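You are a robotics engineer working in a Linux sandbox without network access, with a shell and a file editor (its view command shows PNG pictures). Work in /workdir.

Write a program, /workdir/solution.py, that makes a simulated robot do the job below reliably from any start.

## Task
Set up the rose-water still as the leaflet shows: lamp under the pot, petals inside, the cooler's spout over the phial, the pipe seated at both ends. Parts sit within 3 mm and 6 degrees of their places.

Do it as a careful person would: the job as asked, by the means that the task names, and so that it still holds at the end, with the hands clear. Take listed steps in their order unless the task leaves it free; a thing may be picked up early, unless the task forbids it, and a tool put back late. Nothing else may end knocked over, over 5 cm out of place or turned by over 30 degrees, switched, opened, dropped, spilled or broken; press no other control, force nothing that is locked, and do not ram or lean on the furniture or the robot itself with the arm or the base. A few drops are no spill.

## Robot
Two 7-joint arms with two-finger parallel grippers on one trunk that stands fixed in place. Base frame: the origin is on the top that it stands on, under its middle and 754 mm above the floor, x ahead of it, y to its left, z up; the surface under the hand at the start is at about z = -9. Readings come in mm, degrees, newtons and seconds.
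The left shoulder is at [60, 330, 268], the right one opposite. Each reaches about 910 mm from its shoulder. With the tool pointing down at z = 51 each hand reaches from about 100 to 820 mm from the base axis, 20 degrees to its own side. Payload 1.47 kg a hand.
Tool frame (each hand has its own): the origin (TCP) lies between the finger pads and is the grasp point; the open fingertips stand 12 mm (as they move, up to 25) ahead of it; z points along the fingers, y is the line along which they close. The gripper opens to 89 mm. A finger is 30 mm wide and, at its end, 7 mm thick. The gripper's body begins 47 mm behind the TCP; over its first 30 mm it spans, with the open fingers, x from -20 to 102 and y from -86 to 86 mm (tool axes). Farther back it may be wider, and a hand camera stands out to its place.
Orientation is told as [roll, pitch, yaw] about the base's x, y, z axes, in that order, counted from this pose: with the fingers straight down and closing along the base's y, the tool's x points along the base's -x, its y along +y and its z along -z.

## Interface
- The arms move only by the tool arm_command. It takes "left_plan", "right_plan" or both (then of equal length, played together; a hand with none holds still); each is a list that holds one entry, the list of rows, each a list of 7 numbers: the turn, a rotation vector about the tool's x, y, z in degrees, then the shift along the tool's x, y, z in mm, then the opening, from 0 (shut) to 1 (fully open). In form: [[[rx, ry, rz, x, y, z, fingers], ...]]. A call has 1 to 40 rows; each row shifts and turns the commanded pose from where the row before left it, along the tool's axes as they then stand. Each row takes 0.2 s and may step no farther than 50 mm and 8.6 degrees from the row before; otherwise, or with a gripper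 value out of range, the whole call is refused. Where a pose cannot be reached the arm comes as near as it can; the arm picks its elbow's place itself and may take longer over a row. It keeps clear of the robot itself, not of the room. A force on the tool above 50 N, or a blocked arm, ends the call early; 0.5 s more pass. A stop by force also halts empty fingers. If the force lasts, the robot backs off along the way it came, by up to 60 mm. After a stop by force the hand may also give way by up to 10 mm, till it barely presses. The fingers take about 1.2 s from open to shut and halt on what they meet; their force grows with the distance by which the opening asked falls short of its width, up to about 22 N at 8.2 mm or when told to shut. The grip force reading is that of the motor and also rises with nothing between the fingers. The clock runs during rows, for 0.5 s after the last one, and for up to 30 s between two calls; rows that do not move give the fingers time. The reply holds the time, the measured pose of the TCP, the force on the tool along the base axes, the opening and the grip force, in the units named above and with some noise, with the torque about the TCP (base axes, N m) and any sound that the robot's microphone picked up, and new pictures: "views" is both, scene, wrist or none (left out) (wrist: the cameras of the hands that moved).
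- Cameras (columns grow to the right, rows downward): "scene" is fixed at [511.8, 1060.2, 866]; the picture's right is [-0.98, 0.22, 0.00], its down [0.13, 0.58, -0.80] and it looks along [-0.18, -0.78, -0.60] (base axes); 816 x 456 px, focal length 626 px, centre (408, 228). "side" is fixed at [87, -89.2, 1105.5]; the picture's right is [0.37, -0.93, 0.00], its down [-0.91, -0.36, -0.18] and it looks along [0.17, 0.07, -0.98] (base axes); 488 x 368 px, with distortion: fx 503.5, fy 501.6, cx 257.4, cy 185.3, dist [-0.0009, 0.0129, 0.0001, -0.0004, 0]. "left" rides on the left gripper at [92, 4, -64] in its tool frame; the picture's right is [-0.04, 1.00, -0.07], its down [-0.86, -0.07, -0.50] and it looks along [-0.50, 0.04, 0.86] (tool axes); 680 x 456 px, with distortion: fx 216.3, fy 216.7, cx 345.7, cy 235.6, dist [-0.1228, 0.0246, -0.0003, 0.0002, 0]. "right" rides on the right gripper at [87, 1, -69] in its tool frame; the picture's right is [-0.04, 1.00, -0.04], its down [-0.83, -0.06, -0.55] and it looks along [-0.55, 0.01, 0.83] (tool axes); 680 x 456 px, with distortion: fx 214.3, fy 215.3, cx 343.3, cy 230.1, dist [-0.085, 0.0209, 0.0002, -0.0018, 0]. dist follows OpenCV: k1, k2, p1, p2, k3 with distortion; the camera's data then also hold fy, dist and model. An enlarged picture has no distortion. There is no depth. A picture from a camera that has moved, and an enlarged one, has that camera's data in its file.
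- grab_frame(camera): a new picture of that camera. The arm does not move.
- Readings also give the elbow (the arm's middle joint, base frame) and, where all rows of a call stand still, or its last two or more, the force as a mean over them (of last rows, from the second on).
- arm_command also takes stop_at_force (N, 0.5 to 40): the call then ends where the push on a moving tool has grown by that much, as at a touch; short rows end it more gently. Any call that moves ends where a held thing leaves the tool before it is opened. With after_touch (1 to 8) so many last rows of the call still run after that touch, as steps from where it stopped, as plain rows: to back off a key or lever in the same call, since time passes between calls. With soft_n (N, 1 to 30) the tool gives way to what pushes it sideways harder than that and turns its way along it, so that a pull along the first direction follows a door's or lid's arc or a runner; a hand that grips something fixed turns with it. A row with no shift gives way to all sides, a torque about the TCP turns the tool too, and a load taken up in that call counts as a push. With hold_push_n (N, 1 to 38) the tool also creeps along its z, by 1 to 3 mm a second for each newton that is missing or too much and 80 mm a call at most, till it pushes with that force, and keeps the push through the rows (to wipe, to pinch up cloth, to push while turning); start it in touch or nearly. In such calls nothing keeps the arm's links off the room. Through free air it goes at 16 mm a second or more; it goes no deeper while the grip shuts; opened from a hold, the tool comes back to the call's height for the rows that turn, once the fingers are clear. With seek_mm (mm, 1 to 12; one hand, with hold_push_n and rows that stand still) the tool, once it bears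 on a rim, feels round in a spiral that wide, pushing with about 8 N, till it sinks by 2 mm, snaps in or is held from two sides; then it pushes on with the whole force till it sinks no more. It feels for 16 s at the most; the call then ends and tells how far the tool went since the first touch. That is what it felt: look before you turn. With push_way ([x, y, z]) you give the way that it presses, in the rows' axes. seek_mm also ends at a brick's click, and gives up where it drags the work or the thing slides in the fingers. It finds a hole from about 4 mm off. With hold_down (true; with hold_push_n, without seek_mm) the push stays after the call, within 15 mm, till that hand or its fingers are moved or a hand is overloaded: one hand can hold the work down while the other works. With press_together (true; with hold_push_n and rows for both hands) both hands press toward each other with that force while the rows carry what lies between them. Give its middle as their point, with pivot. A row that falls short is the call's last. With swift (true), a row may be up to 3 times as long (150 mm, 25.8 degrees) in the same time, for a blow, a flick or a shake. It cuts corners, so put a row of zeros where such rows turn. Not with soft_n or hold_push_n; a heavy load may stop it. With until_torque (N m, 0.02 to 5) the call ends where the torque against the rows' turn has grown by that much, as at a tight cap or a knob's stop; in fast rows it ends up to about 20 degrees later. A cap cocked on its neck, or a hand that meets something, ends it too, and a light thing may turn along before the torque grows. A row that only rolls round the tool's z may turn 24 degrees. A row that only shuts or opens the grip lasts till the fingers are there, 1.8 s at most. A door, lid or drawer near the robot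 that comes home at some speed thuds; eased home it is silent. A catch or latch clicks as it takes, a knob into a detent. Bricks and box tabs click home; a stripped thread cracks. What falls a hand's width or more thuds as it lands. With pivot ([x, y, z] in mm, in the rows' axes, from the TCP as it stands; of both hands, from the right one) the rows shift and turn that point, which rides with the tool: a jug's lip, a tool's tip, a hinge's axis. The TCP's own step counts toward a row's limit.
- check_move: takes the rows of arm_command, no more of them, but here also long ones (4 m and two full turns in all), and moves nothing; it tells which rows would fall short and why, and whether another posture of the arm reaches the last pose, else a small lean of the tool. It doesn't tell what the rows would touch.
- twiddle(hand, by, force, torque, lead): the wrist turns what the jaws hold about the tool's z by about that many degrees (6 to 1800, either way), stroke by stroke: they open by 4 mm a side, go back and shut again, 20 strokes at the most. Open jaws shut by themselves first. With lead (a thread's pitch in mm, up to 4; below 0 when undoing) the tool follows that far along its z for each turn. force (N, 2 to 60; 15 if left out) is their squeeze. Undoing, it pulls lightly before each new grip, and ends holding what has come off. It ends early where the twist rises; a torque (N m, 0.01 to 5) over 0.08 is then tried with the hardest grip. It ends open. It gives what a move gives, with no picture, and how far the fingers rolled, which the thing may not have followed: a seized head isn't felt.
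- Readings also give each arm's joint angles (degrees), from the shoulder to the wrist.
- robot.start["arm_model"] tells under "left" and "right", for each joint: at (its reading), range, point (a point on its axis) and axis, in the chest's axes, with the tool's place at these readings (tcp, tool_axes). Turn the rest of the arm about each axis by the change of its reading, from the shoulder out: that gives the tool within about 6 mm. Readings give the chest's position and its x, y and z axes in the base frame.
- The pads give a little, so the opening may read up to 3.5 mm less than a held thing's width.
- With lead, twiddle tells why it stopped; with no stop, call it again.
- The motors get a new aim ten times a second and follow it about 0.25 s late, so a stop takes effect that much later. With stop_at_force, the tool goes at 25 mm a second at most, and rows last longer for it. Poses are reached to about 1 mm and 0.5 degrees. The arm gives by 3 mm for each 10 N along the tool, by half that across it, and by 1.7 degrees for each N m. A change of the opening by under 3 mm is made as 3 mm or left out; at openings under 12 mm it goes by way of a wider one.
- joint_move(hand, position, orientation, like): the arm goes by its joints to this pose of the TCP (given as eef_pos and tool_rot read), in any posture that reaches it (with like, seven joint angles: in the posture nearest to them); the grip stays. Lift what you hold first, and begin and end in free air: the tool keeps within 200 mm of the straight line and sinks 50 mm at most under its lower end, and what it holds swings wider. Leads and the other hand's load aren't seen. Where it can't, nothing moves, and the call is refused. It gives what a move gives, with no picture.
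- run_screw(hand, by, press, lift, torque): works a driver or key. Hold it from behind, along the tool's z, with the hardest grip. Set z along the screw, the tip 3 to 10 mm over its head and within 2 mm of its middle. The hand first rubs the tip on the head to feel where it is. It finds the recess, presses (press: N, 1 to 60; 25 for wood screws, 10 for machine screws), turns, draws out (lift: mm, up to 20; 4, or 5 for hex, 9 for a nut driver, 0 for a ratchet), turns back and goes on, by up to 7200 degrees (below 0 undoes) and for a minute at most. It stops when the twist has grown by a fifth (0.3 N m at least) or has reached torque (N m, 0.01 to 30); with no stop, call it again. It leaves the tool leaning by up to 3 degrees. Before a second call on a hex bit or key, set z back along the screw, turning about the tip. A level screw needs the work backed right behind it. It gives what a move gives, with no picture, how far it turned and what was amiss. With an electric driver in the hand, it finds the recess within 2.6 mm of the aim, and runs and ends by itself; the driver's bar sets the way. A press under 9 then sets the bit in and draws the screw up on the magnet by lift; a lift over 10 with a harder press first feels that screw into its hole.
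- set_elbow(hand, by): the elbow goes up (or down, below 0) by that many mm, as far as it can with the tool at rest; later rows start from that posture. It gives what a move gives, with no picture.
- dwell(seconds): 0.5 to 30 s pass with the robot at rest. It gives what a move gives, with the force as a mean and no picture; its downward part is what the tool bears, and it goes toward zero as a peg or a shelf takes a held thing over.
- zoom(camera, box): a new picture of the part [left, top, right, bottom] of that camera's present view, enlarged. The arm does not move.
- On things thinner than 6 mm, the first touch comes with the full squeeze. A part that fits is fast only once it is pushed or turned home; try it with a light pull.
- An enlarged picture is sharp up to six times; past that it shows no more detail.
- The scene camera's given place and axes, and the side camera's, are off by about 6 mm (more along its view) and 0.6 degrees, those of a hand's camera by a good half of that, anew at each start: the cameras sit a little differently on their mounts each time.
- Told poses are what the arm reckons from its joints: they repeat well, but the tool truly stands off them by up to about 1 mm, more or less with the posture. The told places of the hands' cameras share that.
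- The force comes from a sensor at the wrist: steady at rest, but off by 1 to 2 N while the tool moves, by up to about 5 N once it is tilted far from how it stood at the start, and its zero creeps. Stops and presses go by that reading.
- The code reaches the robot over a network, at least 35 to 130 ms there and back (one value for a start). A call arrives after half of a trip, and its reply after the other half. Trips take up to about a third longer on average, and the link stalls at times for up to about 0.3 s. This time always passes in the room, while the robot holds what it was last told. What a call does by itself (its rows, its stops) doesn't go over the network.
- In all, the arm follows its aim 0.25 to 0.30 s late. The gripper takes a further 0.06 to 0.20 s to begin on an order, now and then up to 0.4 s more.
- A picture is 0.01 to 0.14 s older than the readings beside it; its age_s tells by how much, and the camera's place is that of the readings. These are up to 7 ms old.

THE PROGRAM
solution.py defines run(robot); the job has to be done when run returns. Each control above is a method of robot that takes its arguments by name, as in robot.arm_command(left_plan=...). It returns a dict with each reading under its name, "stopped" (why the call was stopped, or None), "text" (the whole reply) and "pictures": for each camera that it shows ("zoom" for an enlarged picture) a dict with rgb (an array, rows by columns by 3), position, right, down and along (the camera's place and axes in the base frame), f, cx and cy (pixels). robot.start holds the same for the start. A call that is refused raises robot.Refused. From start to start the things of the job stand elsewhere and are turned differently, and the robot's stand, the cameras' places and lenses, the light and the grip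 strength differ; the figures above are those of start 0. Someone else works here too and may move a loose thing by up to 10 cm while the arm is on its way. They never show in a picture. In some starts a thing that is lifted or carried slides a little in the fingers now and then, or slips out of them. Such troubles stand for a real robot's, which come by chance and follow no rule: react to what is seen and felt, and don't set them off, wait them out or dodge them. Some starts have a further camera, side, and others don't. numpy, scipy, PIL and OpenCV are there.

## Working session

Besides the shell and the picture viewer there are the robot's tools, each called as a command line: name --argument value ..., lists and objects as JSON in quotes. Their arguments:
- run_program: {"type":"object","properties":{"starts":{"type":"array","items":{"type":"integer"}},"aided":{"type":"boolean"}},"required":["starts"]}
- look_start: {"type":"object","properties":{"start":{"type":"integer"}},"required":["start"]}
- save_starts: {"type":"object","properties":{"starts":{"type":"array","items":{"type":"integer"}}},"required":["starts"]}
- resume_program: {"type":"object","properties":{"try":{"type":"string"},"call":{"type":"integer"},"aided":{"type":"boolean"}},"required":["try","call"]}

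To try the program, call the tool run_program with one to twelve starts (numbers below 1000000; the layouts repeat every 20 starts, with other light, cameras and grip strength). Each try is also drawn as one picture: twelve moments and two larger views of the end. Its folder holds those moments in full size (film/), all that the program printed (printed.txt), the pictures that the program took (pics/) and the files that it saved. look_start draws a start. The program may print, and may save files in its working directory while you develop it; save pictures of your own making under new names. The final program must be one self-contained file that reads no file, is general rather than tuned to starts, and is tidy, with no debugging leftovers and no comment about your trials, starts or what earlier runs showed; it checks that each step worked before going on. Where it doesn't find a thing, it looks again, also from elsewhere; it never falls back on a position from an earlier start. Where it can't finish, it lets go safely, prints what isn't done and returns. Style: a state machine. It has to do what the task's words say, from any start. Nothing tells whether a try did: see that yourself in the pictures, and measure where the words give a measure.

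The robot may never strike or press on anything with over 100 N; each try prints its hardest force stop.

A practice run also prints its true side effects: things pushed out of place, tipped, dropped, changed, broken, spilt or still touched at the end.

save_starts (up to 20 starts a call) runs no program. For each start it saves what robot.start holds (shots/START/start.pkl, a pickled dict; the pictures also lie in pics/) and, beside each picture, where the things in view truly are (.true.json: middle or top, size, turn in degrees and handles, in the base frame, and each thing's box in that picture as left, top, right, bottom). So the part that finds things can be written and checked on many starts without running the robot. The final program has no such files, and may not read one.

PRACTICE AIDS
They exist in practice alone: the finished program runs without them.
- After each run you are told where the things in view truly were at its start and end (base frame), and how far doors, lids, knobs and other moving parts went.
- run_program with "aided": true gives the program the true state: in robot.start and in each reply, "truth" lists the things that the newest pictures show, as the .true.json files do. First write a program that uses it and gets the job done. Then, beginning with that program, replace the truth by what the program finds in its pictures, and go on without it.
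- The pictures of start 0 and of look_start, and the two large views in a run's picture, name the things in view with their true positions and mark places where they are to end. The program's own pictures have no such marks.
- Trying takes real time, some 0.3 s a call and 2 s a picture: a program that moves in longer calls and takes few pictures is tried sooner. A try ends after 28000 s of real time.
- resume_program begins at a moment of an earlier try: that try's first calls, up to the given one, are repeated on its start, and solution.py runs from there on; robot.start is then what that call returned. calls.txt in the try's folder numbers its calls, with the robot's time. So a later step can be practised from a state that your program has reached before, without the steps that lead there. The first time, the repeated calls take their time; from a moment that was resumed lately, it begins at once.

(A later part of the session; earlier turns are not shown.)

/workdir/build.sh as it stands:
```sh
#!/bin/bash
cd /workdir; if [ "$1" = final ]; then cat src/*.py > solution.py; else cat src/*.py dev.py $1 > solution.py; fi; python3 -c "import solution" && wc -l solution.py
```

View /workdir/w/m.png

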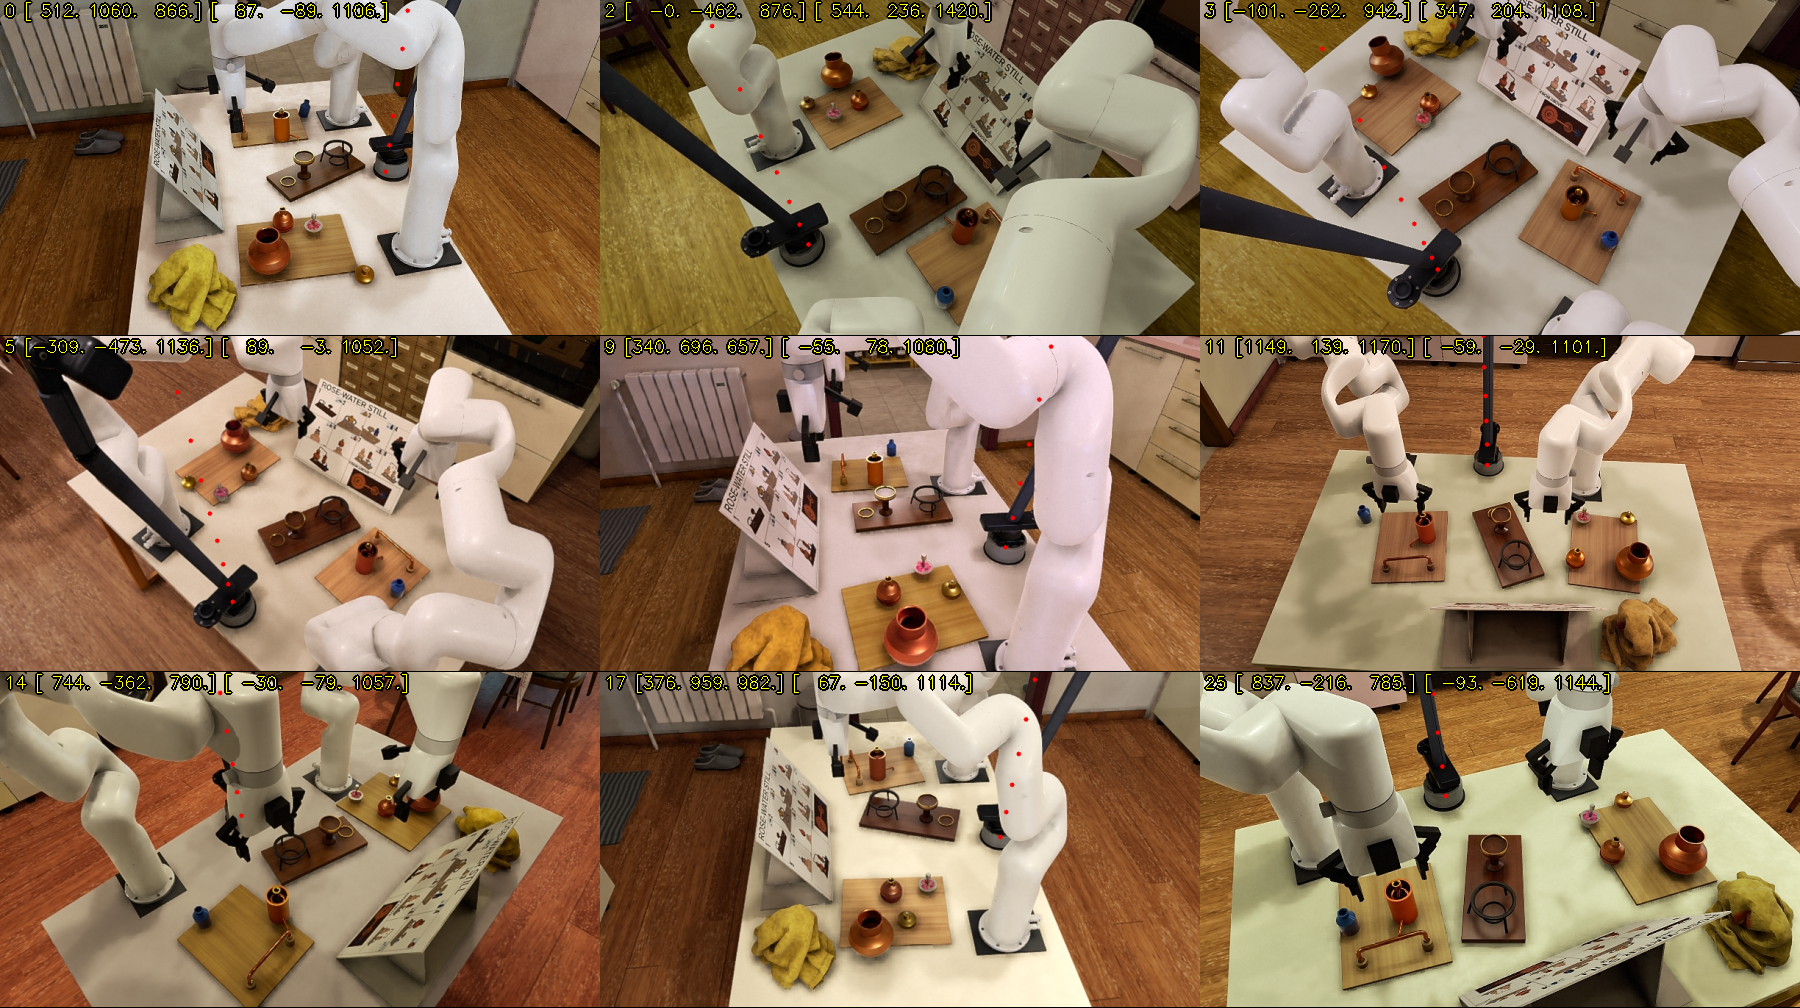

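```bash
cd /workdir && wc -l src/*.py dev.py build.sh && cat src/a_geom.py src/b_shape.py src/c_parts.py src/c_robot.py
```

```text
  118 src/a_geom.py
  146 src/b_shape.py
  133 src/c_parts.py
   40 src/c_robot.py
  142 src/d_view.py
  145 src/e_find.py
  141 src/f_arm.py
  143 src/g_plan.py
  383 src/h_job.py
   67 dev.py
    2 build.sh
 1460 total
from copy import copy
from dataclasses import dataclass
from enum import Enum, auto
from functools import cached_property, reduce
from itertools import islice, product
from typing import Callable

import cv2
import numpy as np
from scipy.spatial import cKDTree
from scipy.spatial.transform import Rotation

# ---------------------------------------------------------------- geometry

X, Y, Z = np.eye(3)
FINGERS_DOWN = np.diag([-1.0, 1.0, -1.0])


def unit(v):
    v = np.asarray(v, float)
    return v / np.maximum(np.linalg.norm(v, axis=-1, keepdims=True), 1e-12)


def norm(v):
    return np.linalg.norm(v, axis=-1)


def dot(a, b):
    return (a * b).sum(-1)


def wrap(degrees):
    return (degrees + 180) % 360 - 180


def heading(v):
    return np.degrees(np.arctan2(v[1], v[0]))


def angle_between(a, b):
    return np.degrees(np.arccos(np.clip(dot(unit(a), unit(b)), -1, 1)))


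def turn(vector):
    """Rotation matrix of a rotation vector in degrees."""
    return Rotation.from_rotvec(np.array(vector, float), degrees=True).as_matrix()


def turn_vector(matrix):
    return Rotation.from_matrix(matrix).as_rotvec(degrees=True)


def turn_onto(a, b):
    """The shortest rotation that takes direction a to direction b."""
    axis = np.cross(a, b)
    return turn((unit(axis) if norm(axis) > 1e-9 else X) * angle_between(a, b))


def plane_turn(degrees, i, j):
    a = np.radians(degrees)
    m = np.zeros(np.shape(a) + (3, 3))
    m[..., i, i] = m[..., j, j] = np.cos(a)
    m[..., j, i] = np.sin(a)
    m[..., i, j] = -m[..., j, i]
    m[..., 3 - i - j, 3 - i - j] = 1
    return m


def rz(degrees):
    return plane_turn(degrees, 0, 1)


def ry(degrees):
    return plane_turn(degrees, 2, 0)


def rx(degrees):
    return plane_turn(degrees, 1, 2)


def spokes(count):
    """Level unit vectors, evenly spread round the circle."""
    return rz((np.arange(int(count)) + 0.5) * 360 / int(count)) @ X


def grid(low, high, step):
    """Points at z = 0 that cover a rectangle."""
    xs, ys = (np.linspace(low[k], high[k], int((high[k] - low[k]) / step) + 1) for k in (0, 1))
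    return (xs[:, None, None] * X + ys[:, None] * Y).reshape(-1, 3)


class Pose:
    """A rigid placement: pose(points) maps own coordinates to the parent's."""

    def __init__(self, R=np.eye(3), t=(0, 0, 0)):
        self.R, self.t = np.array(R, float), np.array(t, float)

    def __call__(self, points):
        return np.asarray(points, float) @ self.R.T + self.t

    def __matmul__(self, other):
        return Pose(self.R @ other.R, self(other.t))

    @property
    def inv(self):
        return Pose(self.R.T, -self.t @ self.R)

    @property
    def tilt(self):
        return angle_between(self.R[:, 2], Z)

    def shifted(self, by):
        return Pose(self.R, self.t + by)

    def turned(self, R, about):
        return Pose(R @ self.R, about + R @ (self.t - about))


# ---------------------------------------------------------------- shapes

SKIN_SPACING = 6.0


def box_crossings(boxes, points, ray):
    """Box by box (low, high): how many ray lengths from each point its line enters and leaves."""
    ray = np.where(np.abs(ray) < 1e-9, 1e-9, ray)
    for low, high in boxes:
        a, b = ((low - points) / ray).T, ((high - points) / ray).T
        yield reduce(np.maximum, np.minimum(a, b)), reduce(np.minimum, np.maximum(a, b))


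def behind_boxes(boxes, points, eye):
    hidden = np.zeros(len(points), bool)
    for enter, leave in box_crossings(boxes, points, eye - points):
        hidden |= (enter < leave) & (leave > 0) & (enter < 1)
    return hidden


def headroom(boxes, pose, points, margin, up=Z):
    """How far the boxes, grown by the margin, stand above the points (below 0: how far too low)."""
    crossings = box_crossings(boxes + [[-margin], [margin]], pose.inv(points), up @ pose.R)
    return min(enter[enter < leave].min(initial=np.inf) for enter, leave in crossings)


def lowest(boxes, pose):
    return pose.t[2] + (boxes * pose.R[2]).min(1).sum(1).min()


class Shape:
    """A solid of turned pieces, tubes and boxes that knows which edges it shows to an eye."""

    def __init__(self, spacing):
        self.spacing = spacing
        self.cones = np.zeros((0, 11))    # origin, axis, r1, z1, r2, z2, weight
        self.edges = np.zeros((0, 14))    # point, tangent, two face normals, two weights
        self.skin = np.zeros((0, 3))
        self.boxes = []

    def scaled(self, scale):
        shape = Shape(self.spacing)
        shape.cones = self.cones * np.repeat([scale, 1, scale, 1], [3, 3, 4, 1])
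        shape.edges = self.edges * np.repeat([scale, 1], [3, 11])
        shape.skin = self.skin * scale
        shape.boxes = [(low * scale, high * scale) for low, high in self.boxes]
        return shape

    def add_edge(self, points, tangents, n1, n2, crease, weight):
        columns = [np.broadcast_to(c, (len(points), np.shape(c)[-1]))
                   for c in (points, tangents, n1, n2, [crease * weight, weight])]
        self.edges = np.vstack([self.edges, np.hstack(columns)])

    def lathe(self, profile, at=(0, 0, 0), axis=Z, weight=1.0):
        """The profile runs out, up and in as (radius, height, how well that crease shows)."""
        profile, at = np.array(profile, float), np.array(at, float)
        upright = turn_onto(Z, axis)
        steps = unit(np.diff(profile[:, :2], axis=0))
        normals = np.c_[steps[:, 1], -steps[:, 0]]
        self.cones = np.vstack([self.cones] + [np.r_[at, axis, a[:2], b[:2], weight]
                                               for a, b in zip(profile, profile[1:])])
        for (r, z, crease), n1, n2 in zip(profile[1:], normals, normals[1:]):
            out = spokes(max(12, 2 * np.pi * r / self.spacing)) @ upright.T
            self.add_edge(at + r * out + z * axis, np.cross(axis, out),
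                          n1[0] * out + n1[1] * axis, n2[0] * out + n2[1] * axis, crease, weight)
        for a, b in zip(profile[:, :2], profile[1:, :2]):
            for r, z in np.linspace(a, b, int(norm(b - a) / SKIN_SPACING) + 2):
                ring = r * spokes(max(6, 2 * np.pi * r / SKIN_SPACING)) + z * Z
                self.skin = np.vstack([self.skin, at + ring @ upright.T])
        self.skin = np.unique(self.skin.round(2), axis=0)
        return self

    def tube(self, path, radius, weight=1.0):
        path = np.array(path, float)
        for a, b in zip(path, path[1:]):
            self.lathe([(radius, 0, 0), (radius, norm(b - a), 0)], a, unit(b - a), weight)
        return self

    def line(self, a, b, n1, n2, crease=1.0, weight=1.0):
        a, b = np.array(a, float), np.array(b, float)
        count = int(norm(b - a) / self.spacing + 0.63)
        share = (np.arange(count)[:, None] + 0.5) / count
        self.add_edge(a + share * (b - a), unit(b - a), n1, n2, crease, weight)
        return self

    def slab(self, length, width, height):
        half = np.array([length, width, 0]) / 2
        self.boxes.append((-half, half + height * Z))
        self.skin = np.vstack([self.skin, -half, half, grid(-half, half, SKIN_SPACING) + height * Z])
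        for out, along in ((X, Y), (-X, Y), (Y, X), (-Y, X)):
            a, b = (out - along) * half, (out + along) * half
            self.line(a + height * Z, b + height * Z, out, Z, crease=0.2)
            self.line(a, b, out, -Z, crease=0, weight=0.5)
        return self

    def hides(self, points, eye):
        origin, axis = self.cones[:, :3], self.cones[:, 3:6]
        r1, z1, r2, z2 = self.cones[:, 6:10].T
        dr, dz = r2 - r1, np.where(np.abs(z2 - z1) < 0.01, 0.01, z2 - z1)
        ray = points - eye
        eye_z, ray_z = dot(eye - origin, axis), ray @ axis.T
        r0, growth = r1 + dr / dz * (eye_z - z1), dr / dz * ray_z
        a = dot(ray, ray)[:, None] - ray_z ** 2 - growth ** 2
        b = ray @ (eye - origin).T - eye_z * ray_z - r0 * growth
        c = dot(eye - origin, eye - origin) - eye_z ** 2 - r0 ** 2
        hidden = behind_boxes(self.boxes, points, eye)
        with np.errstate(invalid="ignore", divide="ignore"):
            root = np.sqrt(b * b - a * c)
            for t in ((-b - root) / a, (-b + root) / a):
                share = (eye_z + t * ray_z - z1) / dz
                hidden |= ((t > 0) & (t < 1) & (share >= 0) & (share <= 1)).any(1)
        return hidden

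    def flanks(self, eye):
        """Where the sight lines graze the cones: points, tangents, normals and weights."""
        origin, axis = self.cones[:, :3], self.cones[:, 3:6]
        r1, z1, r2, z2, weight = self.cones[:, 6:].T
        length = np.hypot(r2 - r1, z2 - z1)
        nr, nz = (z2 - z1) / length, (r1 - r2) / length
        eye_z = dot(eye - origin, axis)
        side = eye - origin - eye_z[:, None] * axis
        cos = (nr * r1 + nz * (z1 - eye_z)) / (nr * norm(side) + 1e-12)
        counts = np.where(np.abs(cos) < 1, np.maximum(1, length / self.spacing + 0.63), 0).astype(int)
        i = np.repeat(np.arange(len(counts)), counts)
        share = (np.arange(len(i)) - (np.cumsum(counts) - counts)[i] + 0.5) / counts[i]
        sin = np.r_[np.sqrt(1 - cos[i] ** 2), -np.sqrt(1 - cos[i] ** 2)][:, None]
        i, share = np.r_[i, i], np.r_[share, share][:, None]
        out = cos[i, None] * unit(side)[i] + sin * np.cross(axis, unit(side))[i]
        a = origin[i] + r1[i, None] * out + z1[i, None] * axis[i]
        b = origin[i] + r2[i, None] * out + z2[i, None] * axis[i]
        return a + share * (b - a), unit(b - a), nr[i, None] * out + nz[i, None] * axis[i], weight[i]

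    def outline(self, eye, most):
        """Up to so many points on the visible edges, with their tangents and weights."""
        point, tangent, n1, n2 = (self.edges[:, k:k + 3] for k in (0, 3, 6, 9))
        faces = (dot(eye - point, n1) > 0).astype(int) + (dot(eye - point, n2) > 0)
        weight = np.choose(faces, [0, self.edges[:, 13], self.edges[:, 12]])
        point, tangent, normal, weight = (np.concatenate(pair) for pair in zip(
            (point, tangent, unit(n1 + n2), weight), self.flanks(eye)))
        keep = np.flatnonzero(weight > 0)
        keep = keep[~self.hides(point[keep] + 0.15 * normal[keep], eye)]
        if len(keep) > most:
            keep = keep[np.linspace(0, len(keep) - 1, most).astype(int)]
        return point[keep], tangent[keep], weight[keep]




# ---------------------------------------------------------------- the still's parts at nominal size

TRIPOD, PEDESTAL, PHIAL_RING = -85 * X, 50 * X, 112 * X
PIPE_HIGH_TIP, PIPE_LOW_TIP = np.array([-67.5, 0, 13.0]), np.array([67.5, 0, 0.0])


def socket_profile(foot, top):
    return [(9.05, foot, 0.6), (9.05, top, 0.7), (7, top, 0.4), (5.55, top - 1.65, 1), (5.55, foot + 1, 0),
            (0, foot + 1, 0)]


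def stand_shape():
    shape = Shape(2.5).slab(299.4, 135.4, 16)
    shape.lathe([(45, 65.2, 0), (47.9, 65.2, 0.3), (47.9, 71, 0.3), (42.9, 71, 0.1), (40, 68, 0.3),
                 (40, 65.2, 0.3), (45, 65.2, 0)], TRIPOD)
    for out in rz([-30, 90, 210]) @ X:
        shape.tube([TRIPOD + 56.7 * out + 16 * Z, TRIPOD + 45.8 * out + 65.2 * Z], 2.8, weight=0.6)
    shape.lathe([(28, 16, 0), (27, 16, 0.5), (27, 22.8, 0.3), (25.3, 22.8, 0.3), (25.3, 16, 0.5), (0, 16, 0)],
                TRIPOD, weight=0.7)
    shape.lathe([(22, 16, 0), (22, 22, 0.5), (10.8, 28.9, 0.3), (10.8, 81, 0), (32.8, 81, 0), (32.8, 87, 0.3),
                 (31, 87, 0)], PEDESTAL, weight=0.4)
    shape.lathe([(32, 87, 0), (31, 87, 0.4), (31, 94.6, 1), (30, 94.6, 0), (28.6, 93, 1), (28.6, 87, 0.4),
                 (0, 87, 0)], PEDESTAL)
    return shape.lathe([(24, 16, 0), (23.2, 16, 0.2), (23.2, 24, 1), (22.2, 24, 0), (21, 22.4, 1), (21, 16, 0.3),
                        (0, 16, 0)], PHIAL_RING)


def lamp_shape():
    return Shape(1.2).lathe([(0, 0, 0), (23.9, 0, 1), (24, 13.45, 0.6), (19, 17.5, 0), (9, 19.5, 0.3),
                             (9, 34.6, 0.8), (3, 34.6, 0.6), (3, 38.6, 0.3), (0, 38.6, 0)])


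def phial_shape():
    return Shape(1.2).lathe([(0, 0, 0), (19.8, 0, 0.5), (20, 1.5, 0), (20, 41.4, 0.5), (9.85, 52.3, 0.3),
                             (9.85, 62.1, 0), (11.05, 64.6, 0.6), (7.85, 64.6, 0.8), (7.85, 47, 0), (0, 47, 0)])


def pot_shape():
    return Shape(2.0).lathe([(0, 0, 0), (27, 0, 0.5), (50.15, 16.65, 0), (56.1, 36.9, 0), (50.3, 54.3, 0),
                             (29.25, 71.3, 0.4), (29.25, 101.4, 0), (29.85, 103.6, 0.6), (27.4, 103.6, 1),
                             (26.5, 73, 0), (0, 73, 0)])


def basket_shape():
    return Shape(1.2).lathe([(0, 0, 0), (18.5, 0, 0.5), (20.05, 1.5, 0), (20.05, 21.7, 0.3), (25.1, 21.7, 0.5),
                             (25.1, 24.7, 0.5), (3, 24.7, 0), (3, 49.8, 0), (6.5, 52.9, 0), (6.5, 63.9, 0),
                             (5, 66, 0.4), (0, 66, 0)])


def dome_shape():
    return Shape(1.3).lathe([(0, 0, 0), (24, 0, 0.5), (25.6, 1.6, 0), (25.6, 11.8, 0.3), (29.7, 11.8, 0.5),
                             (29.7, 14.9, 0.6), (26.3, 14.9, 0.2), (29.35, 28.4, 0), (25.1, 39.8, 0),
                             (12.2, 50.7, 0.3)] + socket_profile(54.1, 68.2))


def cooler_shape():
    shape = Shape(1.6).lathe([(0, 0, 0), (28, 0, 0.5), (28, 90.9, 0), (29, 94.4, 0.5), (24.8, 94.4, 1),
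                              (24.8, 63, 0), (0, 63, 0)])
    shape.lathe([(0, 103.4, 0)] + socket_profile(103.4, 117.6))
    return shape.tube([(28, 0, 18.1), (56.4, 0, 16.8), (61, 0, 13.6), (62.2, 0, 9.9), (62.2, 0, 1)], 2.8, weight=1.5)


def pipe_shape():
    shape = Shape(1.5).tube([(-67.5, 0, 35.8), (-67.5, 0, 51.4), (-66.2, 0, 58.4), (-61.1, 0, 63.2),
                             (-55.2, 0, 64.8), (55.3, 0, 53.2), (61.2, 0, 50.6), (66.3, 0, 44.1),
                             (67.5, 0, 37.3), (67.5, 0, 21.4)], 4.3)
    for tip, top in ((PIPE_HIGH_TIP, 22.8), (PIPE_LOW_TIP, 21.4)):
        shape.lathe([(0, 0, 0), (4.8, 0, 0.5), (4.8, 15, 0)], tip, weight=0.3)
        shape.lathe([(4.8, 15, 0), (4.8, top, 1), (0, top, 0)], tip)
    return shape


def ramp(value, zero, one):
    return np.clip((value - zero) / (one - zero), 0, 1)


def dark_wood(red, yellow, light):
    return ramp(light, 165, 105) * (0.4 + 0.6 * ramp(red, 0.05, 0.25))


def brass(red, yellow, _):
    return ramp(yellow - 0.7 * red, 0.0, 0.45)


def copper(red, yellow, _):
    return ramp(red, 0.2, 0.6) * ramp(yellow, -0.15, 0.05)


def blue_glass(red, yellow, _):
    return ramp(red + yellow, -0.05, -0.4)


def petals_and_steel(red, yellow, _):
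    return np.maximum(ramp(red - 2 * yellow, 0, 0.4), 0.45 * ramp(np.abs(yellow - 0.05), 0.45, 0.25))


@dataclass
class Kind:
    """What a part looks like, how it is held and where it belongs."""
    name: str
    shape: Shape
    tint: Callable        # how well a colour fits, from its redness, yellowness and lightness
    round: bool
    lying: tuple = ()     # rotations in which it can rest besides upright
    grips: tuple = ()     # height of the grip, how far the pads may reach below it, width
    seat: tuple = ()      # its foot in the stand's axes
    entry: float = 0.0    # how deep it sinks into its seat
    rests_on: tuple = ("stand",)

    def scaled(self, scale):
        return Kind(self.name, self.shape.scaled(scale), self.tint, self.round, self.lying,
                    np.multiply(self.grips, scale), np.multiply(self.seat, scale), self.entry * scale, self.rests_on)


def still_kinds():
    """The stand, then the parts in the leaflet's order."""
    return [
        Kind("stand", stand_shape(), dark_wood, False, seat=(0, 0, 0), rests_on=()),
        Kind("lamp", lamp_shape(), brass, True, ry([125, 90]), [(27.5, 6.5, 18)], TRIPOD + 16 * Z, 7),
        Kind("phial", phial_shape(), blue_glass, True, ry([90]), [(30, 13, 40), (58.5, 5, 21)],
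             PHIAL_RING + 16 * Z, 8),
        Kind("pot", pot_shape(), copper, True, ry([36, 73, 112]), [(90, 14, 59)], TRIPOD + 58 * Z, 13),
        Kind("basket", basket_shape(), petals_and_steel, True, ry([76, 115]), [(59, 8, 13)], TRIPOD + 112 * Z, 50,
             ("pot",)),
        Kind("dome", dome_shape(), copper, True, ry([90, 119]), [(61.5, 6.5, 18)], TRIPOD + 149.8 * Z, 11.8,
             ("pot",)),
        Kind("cooler", cooler_shape(), copper, False, ry(90) @ rz([70, 125, 180, -125, -70]),
             [(80, 16, 57), (110.5, 7, 18)], PEDESTAL + 87 * Z, 7.6),
        Kind("pipe", pipe_shape(), copper, False, rx([90, -90]), [(59, 13, 8.6)], (TRIPOD + PEDESTAL) / 2 + 193 * Z,
             12, ("dome", "cooler")),
    ]


# ---------------------------------------------------------------- the robot's build

FULL_OPENING = 89.0
PAD_HALF_WIDTH, PAD_THICKNESS = 15.0, 7.0
UPPER_ARM, FOREARM, WRIST = np.array([[52.5, 0, 293], [-77.5, 0, 342.5], [-76, 0, 97]])
FLANGE_TO_TCP = 150.0
HAND_BOXES = np.array([((-40, -52, -250), (40, 52, -70)), ((-56, -19, -122), (-30, 19, -79)),
                       ((70, -32, -100), (117, 32, -52)), ((30, -25, -150), (105, 25, -85))], float)


def tip_reach(width):
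    """How far the fingertips stand ahead of the TCP at this opening (parallelogram linkage)."""
    return np.sqrt(55.0 ** 2 - (width / 2 - 9) ** 2) - 30.0


def gripper_boxes(width):
    """Boxes (low, high) in the tool frame round the pads, their links and the palm."""
    y, tip = width / 2, tip_reach(width)
    finger = np.array([((-15, y, tip - 39), (15, y + 7.2, tip)),
                       ((-11, y + 7, tip - 42), (11, y + 14, tip - 9)),
                       ((-15, y + 2, tip - 54), (15, y + 20, tip - 37)),
                       ((-15, 13, -60), (15, y + 19, tip - 46)),
                       ((-9, y + 15, tip - 90), (9, y + 33, tip - 45)),
                       ((-9, y + 30, tip - 90), (9, min(y + 54, 86), tip - 54))])
    mirrored = finger * (1, 0, 1) - finger[:, ::-1] * Y
    return np.concatenate([finger, mirrored, [((-26, -53, -200), (26, 53, -46))]])


def pads_shape(width):
    """The edges of the two pads that the hand's camera sees against the room."""
    shape, tip = Shape(0.8), tip_reach(width)
    for side in (1, -1):
        inner, outer = side * width / 2, side * (width / 2 + PAD_THICKNESS)
        for a, b in (((-15, inner, tip - 5), (-15, inner, tip - 30)), ((-11, inner, tip), (11, inner, tip)),
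                     ((13.8, inner, tip - 1.2), (13.8, outer, tip - 1.2)),
                     ((15, outer, tip - 4), (15, outer, tip - 12))):
            shape.line(a, b, X, X)
    return shape
```

```bash
cd /workdir && cat src/d_view.py src/e_find.py
```

```text
# ---------------------------------------------------------------- pictures and edge fitting

def camera_pose(picture):
    return Pose(np.stack([picture["right"], picture["down"], picture["along"]], 1), picture["position"])


class View:
    """A picture with its lens, the camera's pose and the hand that carried the camera."""

    def __init__(self, picture, camera, tool, width):
        self.rgb = np.ascontiguousarray(picture["rgb"], np.uint8)
        self.camera, self.tool, self.width = camera, tool, width
        self.focal = np.array([picture["f"], picture.get("fy", picture["f"])], float)
        self.centre = np.array([picture["cx"], picture["cy"]], float) - 0.5
        self.dist = picture.get("dist")
        self.size = np.array(self.rgb.shape[1::-1])
        tones = np.sqrt(cv2.GaussianBlur(self.rgb.astype(np.float32), (0, 0), 0.9) + 6)
        self.slopes = [cv2.Sobel(tones, cv2.CV_32F, *order, scale=1 / 8) for order in ((1, 0), (0, 1))]
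        self.grain = float(np.quantile(norm(self.slopes[0][::3, ::3]), 0.4))

    def in_hand(self):
        """The same view with the tool's frame for its world."""
        view = copy(self)
        view.camera, view.tool = self.tool.inv @ self.camera, Pose()
        return view

    def pixels(self, local):
        """Pixel positions of points given in the camera's own axes."""
        p = local[..., :2] / np.maximum(local[..., 2:], 1.0)
        if self.dist is not None:
            k1, k2, p1, p2, k3 = self.dist
            r2 = dot(p, p)[..., None]
            p = p * (1 + r2 * (k1 + r2 * (k2 + r2 * k3)) + 2 * dot(p, (p2, p1))[..., None]) + r2 * (p2, p1)
        return p * self.focal + self.centre

    def project(self, points):
        return self.pixels(self.camera.inv(points))

    def frames(self, points):
        p = self.project(points)
        return ((p > 2) & (p < self.size - 3)).all(-1) & (self.camera.inv(points)[..., 2] > 20)

    def shows(self, points):
        """Which points lie in the picture and are not behind the hand's own gripper."""
        back = self.tool.inv
        blinds = gripper_boxes(self.width) + [[-0.7], [0.7]]
        return self.frames(points) & ~behind_boxes(blinds, back(points), back(self.camera.t))

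    def edge_strength(self, across, along):
        """0 to 1: how clearly colour slopes across and along a direction make an edge."""
        excess = np.maximum(across - 1.5 * along - 1.2 * self.grain, 0)
        return excess / (excess + 0.05 + self.grain)

    @cached_property
    def colours(self):
        """Redness, yellowness and lightness of each pixel."""
        smooth = cv2.GaussianBlur(self.rgb.astype(np.float32), (0, 0), 1.2)
        red, green, blue = cv2.split(np.log(smooth + 12))
        return red - green, green - blue, smooth.max(-1)

    @cached_property
    def edge_maps(self):
        """Edge strength for each of eight directions of the edge's normal."""
        gx, gy = self.slopes
        across = [norm(gx * np.float32(x) + gy * np.float32(y)) for x, y, _ in rz(np.arange(8) * 22.5) @ X]
        return [self.edge_strength(across[k], across[k - 4]) for k in range(8)]

    def lookup(self, points):
        """Row and column of the pixel that shows each point."""
        p = np.clip(self.project(points).round(), 0, self.size - 1).astype(int)
        return p[..., 1], p[..., 0]

    def edges_near(self, pixels, normals, reach, most=10):
        """The clearest edges that cross each normal: their offsets in pixels and strengths."""
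        offsets = np.arange(-reach, reach + 1)
        grid = (pixels[:, None] + offsets[:, None] * normals[:, None]).astype(np.float32)
        gx, gy = (cv2.remap(s, grid, None, cv2.INTER_LINEAR) for s in self.slopes)
        nx, ny = normals.T.astype(np.float32)[..., None, None]
        across, along = norm(gx * nx + gy * ny), norm(gy * nx - gx * ny)
        before, here, after = across[:, :-2], across[:, 1:-1], across[:, 2:]
        strength = self.edge_strength(here, along[:, 1:-1]) * ((here > before) & (here >= after))
        peak = offsets[1:-1] + np.clip((after - before) / np.maximum(4 * here - 2 * before - 2 * after, 1e-6), -1, 1)
        best = np.argsort(-strength, axis=1)[:, :most]
        return np.take_along_axis(peak, best, 1), np.take_along_axis(strength, best, 1)


class Sighting:
    """A shape in a view. place(x) gives its pose in the camera's axes and its scale for unknowns x."""

    def __init__(self, view, shape, place, shown, most=360):
        self.view, self.shape, self.place, self.shown, self.most = view, shape, place, shown, most

    def measure(self, x, spread, reach):
        """How each outline point moves with x, and which edges lie near it, all in mm."""
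        pose, scale = self.place(x * spread)
        points, tangents, weights = self.shape.outline(pose.inv.t / scale, self.most)
        keep = self.shown(self.view.camera(pose(points * scale)))
        points, tangents, weights = points[keep], tangents[keep], weights[keep]
        if len(points) < 4:
            return None
        local = pose(points * scale)
        pixels = self.view.pixels(local)
        normals = unit(self.view.pixels(pose((points + 0.2 * tangents) * scale)) - pixels)[:, ::-1] * (1, -1)
        mm = np.median(local[:, 2]) / self.view.focal[0]
        slopes = []
        for step in np.eye(len(x)) * 0.02:
            moved, moved_scale = self.place((x + step) * spread)
            slopes.append(dot(self.view.pixels(moved(points * moved_scale)) - pixels, normals) * mm / 0.02)
        offsets, strengths = self.view.edges_near(pixels, normals, int(np.clip(reach / mm, 6, 110)))
        return np.array(slopes).T, offsets * mm, strengths, weights, np.full(len(points), mm)


def fit(sightings, spread, reach, starts=48):
    """Unknowns x (each about 0 +- spread) that lay the outlines on edges, and the share that match."""
    spread = np.array(spread, float)
    x, quality = np.zeros(len(spread)), 0.0
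    random = np.random.default_rng(0)
    for reach, count in ((reach, starts), (min(reach, 3.0), starts // 3), (1.5, 1)):
        found = [m for m in (s.measure(x, spread, reach) for s in sightings) if m]
        if not found:
            return x * spread, 0.0
        slopes, offsets, strengths, weights, mm = (np.concatenate(c).astype(np.float32) for c in zip(*found))
        scatter = np.linalg.inv(np.eye(len(x)) + slopes.T @ slopes / len(slopes) * len(x) / (0.5 * reach) ** 2)
        steps = random.standard_normal((max(count, 1), len(x))) @ np.linalg.cholesky(scatter).T
        steps[0] = 0
        for blur in np.geomspace(max(reach / 5, 0.35), 0.2, 9):
            width = np.maximum(blur, 0.9 * mm).astype(np.float32)
            gaps = offsets - (steps.astype(np.float32) @ slopes.T)[..., None]
            match = strengths * np.exp(np.maximum(-0.5 * (gaps / width[:, None]) ** 2, -30))
            target = offsets[np.arange(len(offsets)), match.argmax(-1)]
            match = match.max(-1)
            merit = 0.15 * match @ weights - 0.5 * dot(x + steps, x + steps)
            pull = 0.15 * match * weights / width ** 2
            normal = (pull[:, None] * slopes.T) @ slopes + np.eye(len(x))
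            steps = np.linalg.solve(normal, ((pull * target) @ slopes - x)[..., None])[..., 0]
        best = merit.argmax()
        x = x + steps[best]
        close = (np.abs(gaps[best]) < np.maximum(0.5, 1.1 * mm)[:, None]) & (strengths > 0.2)
        quality = float(close.any(-1) @ weights / max(weights.sum(), 25.0))
    return x * spread, quality




# ---------------------------------------------------------------- finding things

WORK_DEPTH = 460.0        # the parts lie within this distance ahead
WORK_AREA = np.array([[60.0, -680.0], [WORK_DEPTH + 120, 680.0]])


class Thing:
    """A part at a pose."""

    def __init__(self, kind, pose):
        self.kind, self.pose = kind, pose
        self.points = pose(kind.shape.skin)
        self.middle = (self.points.min(0) + self.points.max(0)) / 2
        self.radius = norm(self.points - self.middle).max()

    def hides(self, points, eye):
        hidden = norm(np.cross(self.middle - eye, unit(points - eye))) < self.radius
        back = self.pose.inv
        hidden[hidden] = self.kind.shape.hides(back(points[hidden]), back(eye))
        return hidden

    def overlaps(self, other):
        return np.mean(cKDTree(other.points).query(self.points, distance_upper_bound=5)[0] < 5) > 0.2

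    def tint(self, view):
        core = self.pose(core_points(self.kind))
        core = core[view.shows(core)]
        return float(self.kind.tint(*(c[view.lookup(core)] for c in view.colours)).mean()) if len(core) else 0.0


def core_points(kind):
    """A few points that lie well within the part's silhouette from any side."""
    skin = kind.shape.skin
    picks = skin[np.random.default_rng(0).choice(len(skin), 24, replace=False)]
    return np.array([skin[norm(skin - p) < 25].mean(0) for p in picks])


def unhidden(view, others):
    def shown(points):
        keep = view.shows(points)
        for other in others:
            keep[keep] = ~other.hides(points[keep], view.camera.t)
        return keep

    return shown


def nudged(thing, x):
    return thing.pose.turned(turn(x[3:6]), thing.middle).shifted(x[:3])


def match(thing, views, others, spread, reach, load=None):
    """The shift, turn and growth that fit a thing to the views, as the last view has it, and the quality.

    Each earlier view may be off by as much as the arm's reckoning drifts on the way from there.
    """
    def sighting(k, view):
        def place(x):
            drift = x[7 + 3 * k:10 + 3 * k] if view is not views[-1] else 0
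            return view.camera.shifted(drift).inv @ nudged(thing, x), 1 + x[6]

        blinds = list(others) + ([Thing(load.kind, view.tool @ load.pose)] if load else [])
        return Sighting(view, thing.kind.shape, place, unhidden(view, blinds))

    ways = [views[-1].tool.inv @ view.tool for view in views[:-1]]
    drifts = [min(0.8, 0.002 * norm(way.t) + 0.008 * norm(turn_vector(way.R))) for way in ways]
    spread = np.r_[spread, np.zeros(7 - len(spread)), np.repeat(drifts, 3)]
    return fit([sighting(k, view) for k, view in enumerate(views)], spread, reach)


def refine(thing, views, others, spread, reach, load=None):
    x, quality = match(thing, views, others, spread, reach, load)
    return Thing(thing.kind, nudged(thing, x)), quality


def guesses(kind, stances, view, floor, area, most=4):
    """The poses on the floor, in any of the stances and turned any way, that best suit colours and edges."""
    skin, core = kind.shape.skin, core_points(kind)
    middle = (skin.min(0) + skin.max(0)) / 2
    radius = norm(skin - middle).max()
    slack = np.clip(radius / 22, 2, 6)
    spots = grid(*area, 1.4 * slack) + floor * Z
    spots = spots[view.frames(spots + 30 * Z)]
    reach = 2 * round(slack * view.focal[0] / (view.camera.t[2] - floor)) + 1
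    edges = np.array([cv2.dilate(m, np.ones((reach, reach))) for m in view.edge_maps])
    tint = kind.tint(*view.colours)
    tinted = []
    for stance in stances:
        spins = [0] if kind.round and stance[2, 2] > 0.99 else np.arange(0, 360, np.degrees(2.5 * slack / radius))
        for R in rz(spins) @ stance:
            feet = spots - R @ middle * (1, 1, 0) - (skin @ R[2]).min() * Z
            for probes, keep in ((core[:3], 6000), (core, 1200)):
                colour = tint[view.lookup(feet[:, None] + probes @ R.T)].mean(1)
                best = np.argsort(-colour)[:keep]
                feet, colour = feet[best], colour[best]
            tinted.append((R, feet, colour))
    least = max(0.25, 0.6 * max(colour.max(initial=0) for _, _, colour in tinted))
    found = []
    for R, feet, colour in tinted:
        left = colour > least
        for _ in range(10):
            if not left.any():
                break
            pose = Pose(R, feet[left.argmax()])
            near = left & (norm(feet - pose.t) < 45)
            left &= ~near
            points, tangents, weights = kind.shape.outline(pose.inv(view.camera.t), 70)
            way = view.project(pose(points + tangents)) - view.project(pose(points))
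            direction = np.round(heading(way.T) / 22.5 + 4).astype(int) % 8
            rows, columns = view.lookup(feet[near][:, None] + points @ R.T)
            score = edges[direction, rows, columns] @ weights / weights.sum() * np.sqrt(colour[near])
            found.append((score.max(), Pose(R, feet[near][score.argmax()])))
    chosen = []
    for _, pose in sorted(found, key=lambda pair: -pair[0]):
        if len(chosen) < most and all(norm(pose(core) - other(core)).mean() > 0.35 * radius for other in chosen):
            chosen.append(pose)
    return [Thing(kind, pose) for pose in chosen]


def search(kind, stances, views, others, floor, area=WORK_AREA):
    """The likeliest place of a part in the views, and its score."""
    best, best_score, tried = None, 0.0, []
    for view in views:
        for guess in guesses(kind, stances, view, floor, area):
            if any(norm(guess.points - t.points).mean() < 6 for t in tried) or any(map(guess.overlaps, others)):
                continue
            seeing = [v for v in views if v.shows(guess.points[::5]).mean() > 0.4]
            thing, quality = refine(guess, seeing, others, (4, 4, 4, 5, 5, 5), 10)
            tried += [guess, thing]
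            score = quality * np.sqrt(thing.tint(view))
            if score > best_score and not any(map(thing.overlaps, others)):
                best, best_score = thing, score
    return best, best_score


def fit_mount(mount, views):
    """The hand camera's true mount, from where it sees its own finger pads, and the quality."""
    def moved(x):
        return Pose(turn(x[3:]) @ mount.R, mount.t + x[:3])

    sightings = [Sighting(view, pads_shape(view.width), lambda x: (moved(x).inv, 1), view.frames) for view in views]
    x, quality = fit(sightings, (3, 3, 5, 0.3, 0.3, 0.3), 18, starts=96)
    return moved(x), quality
```

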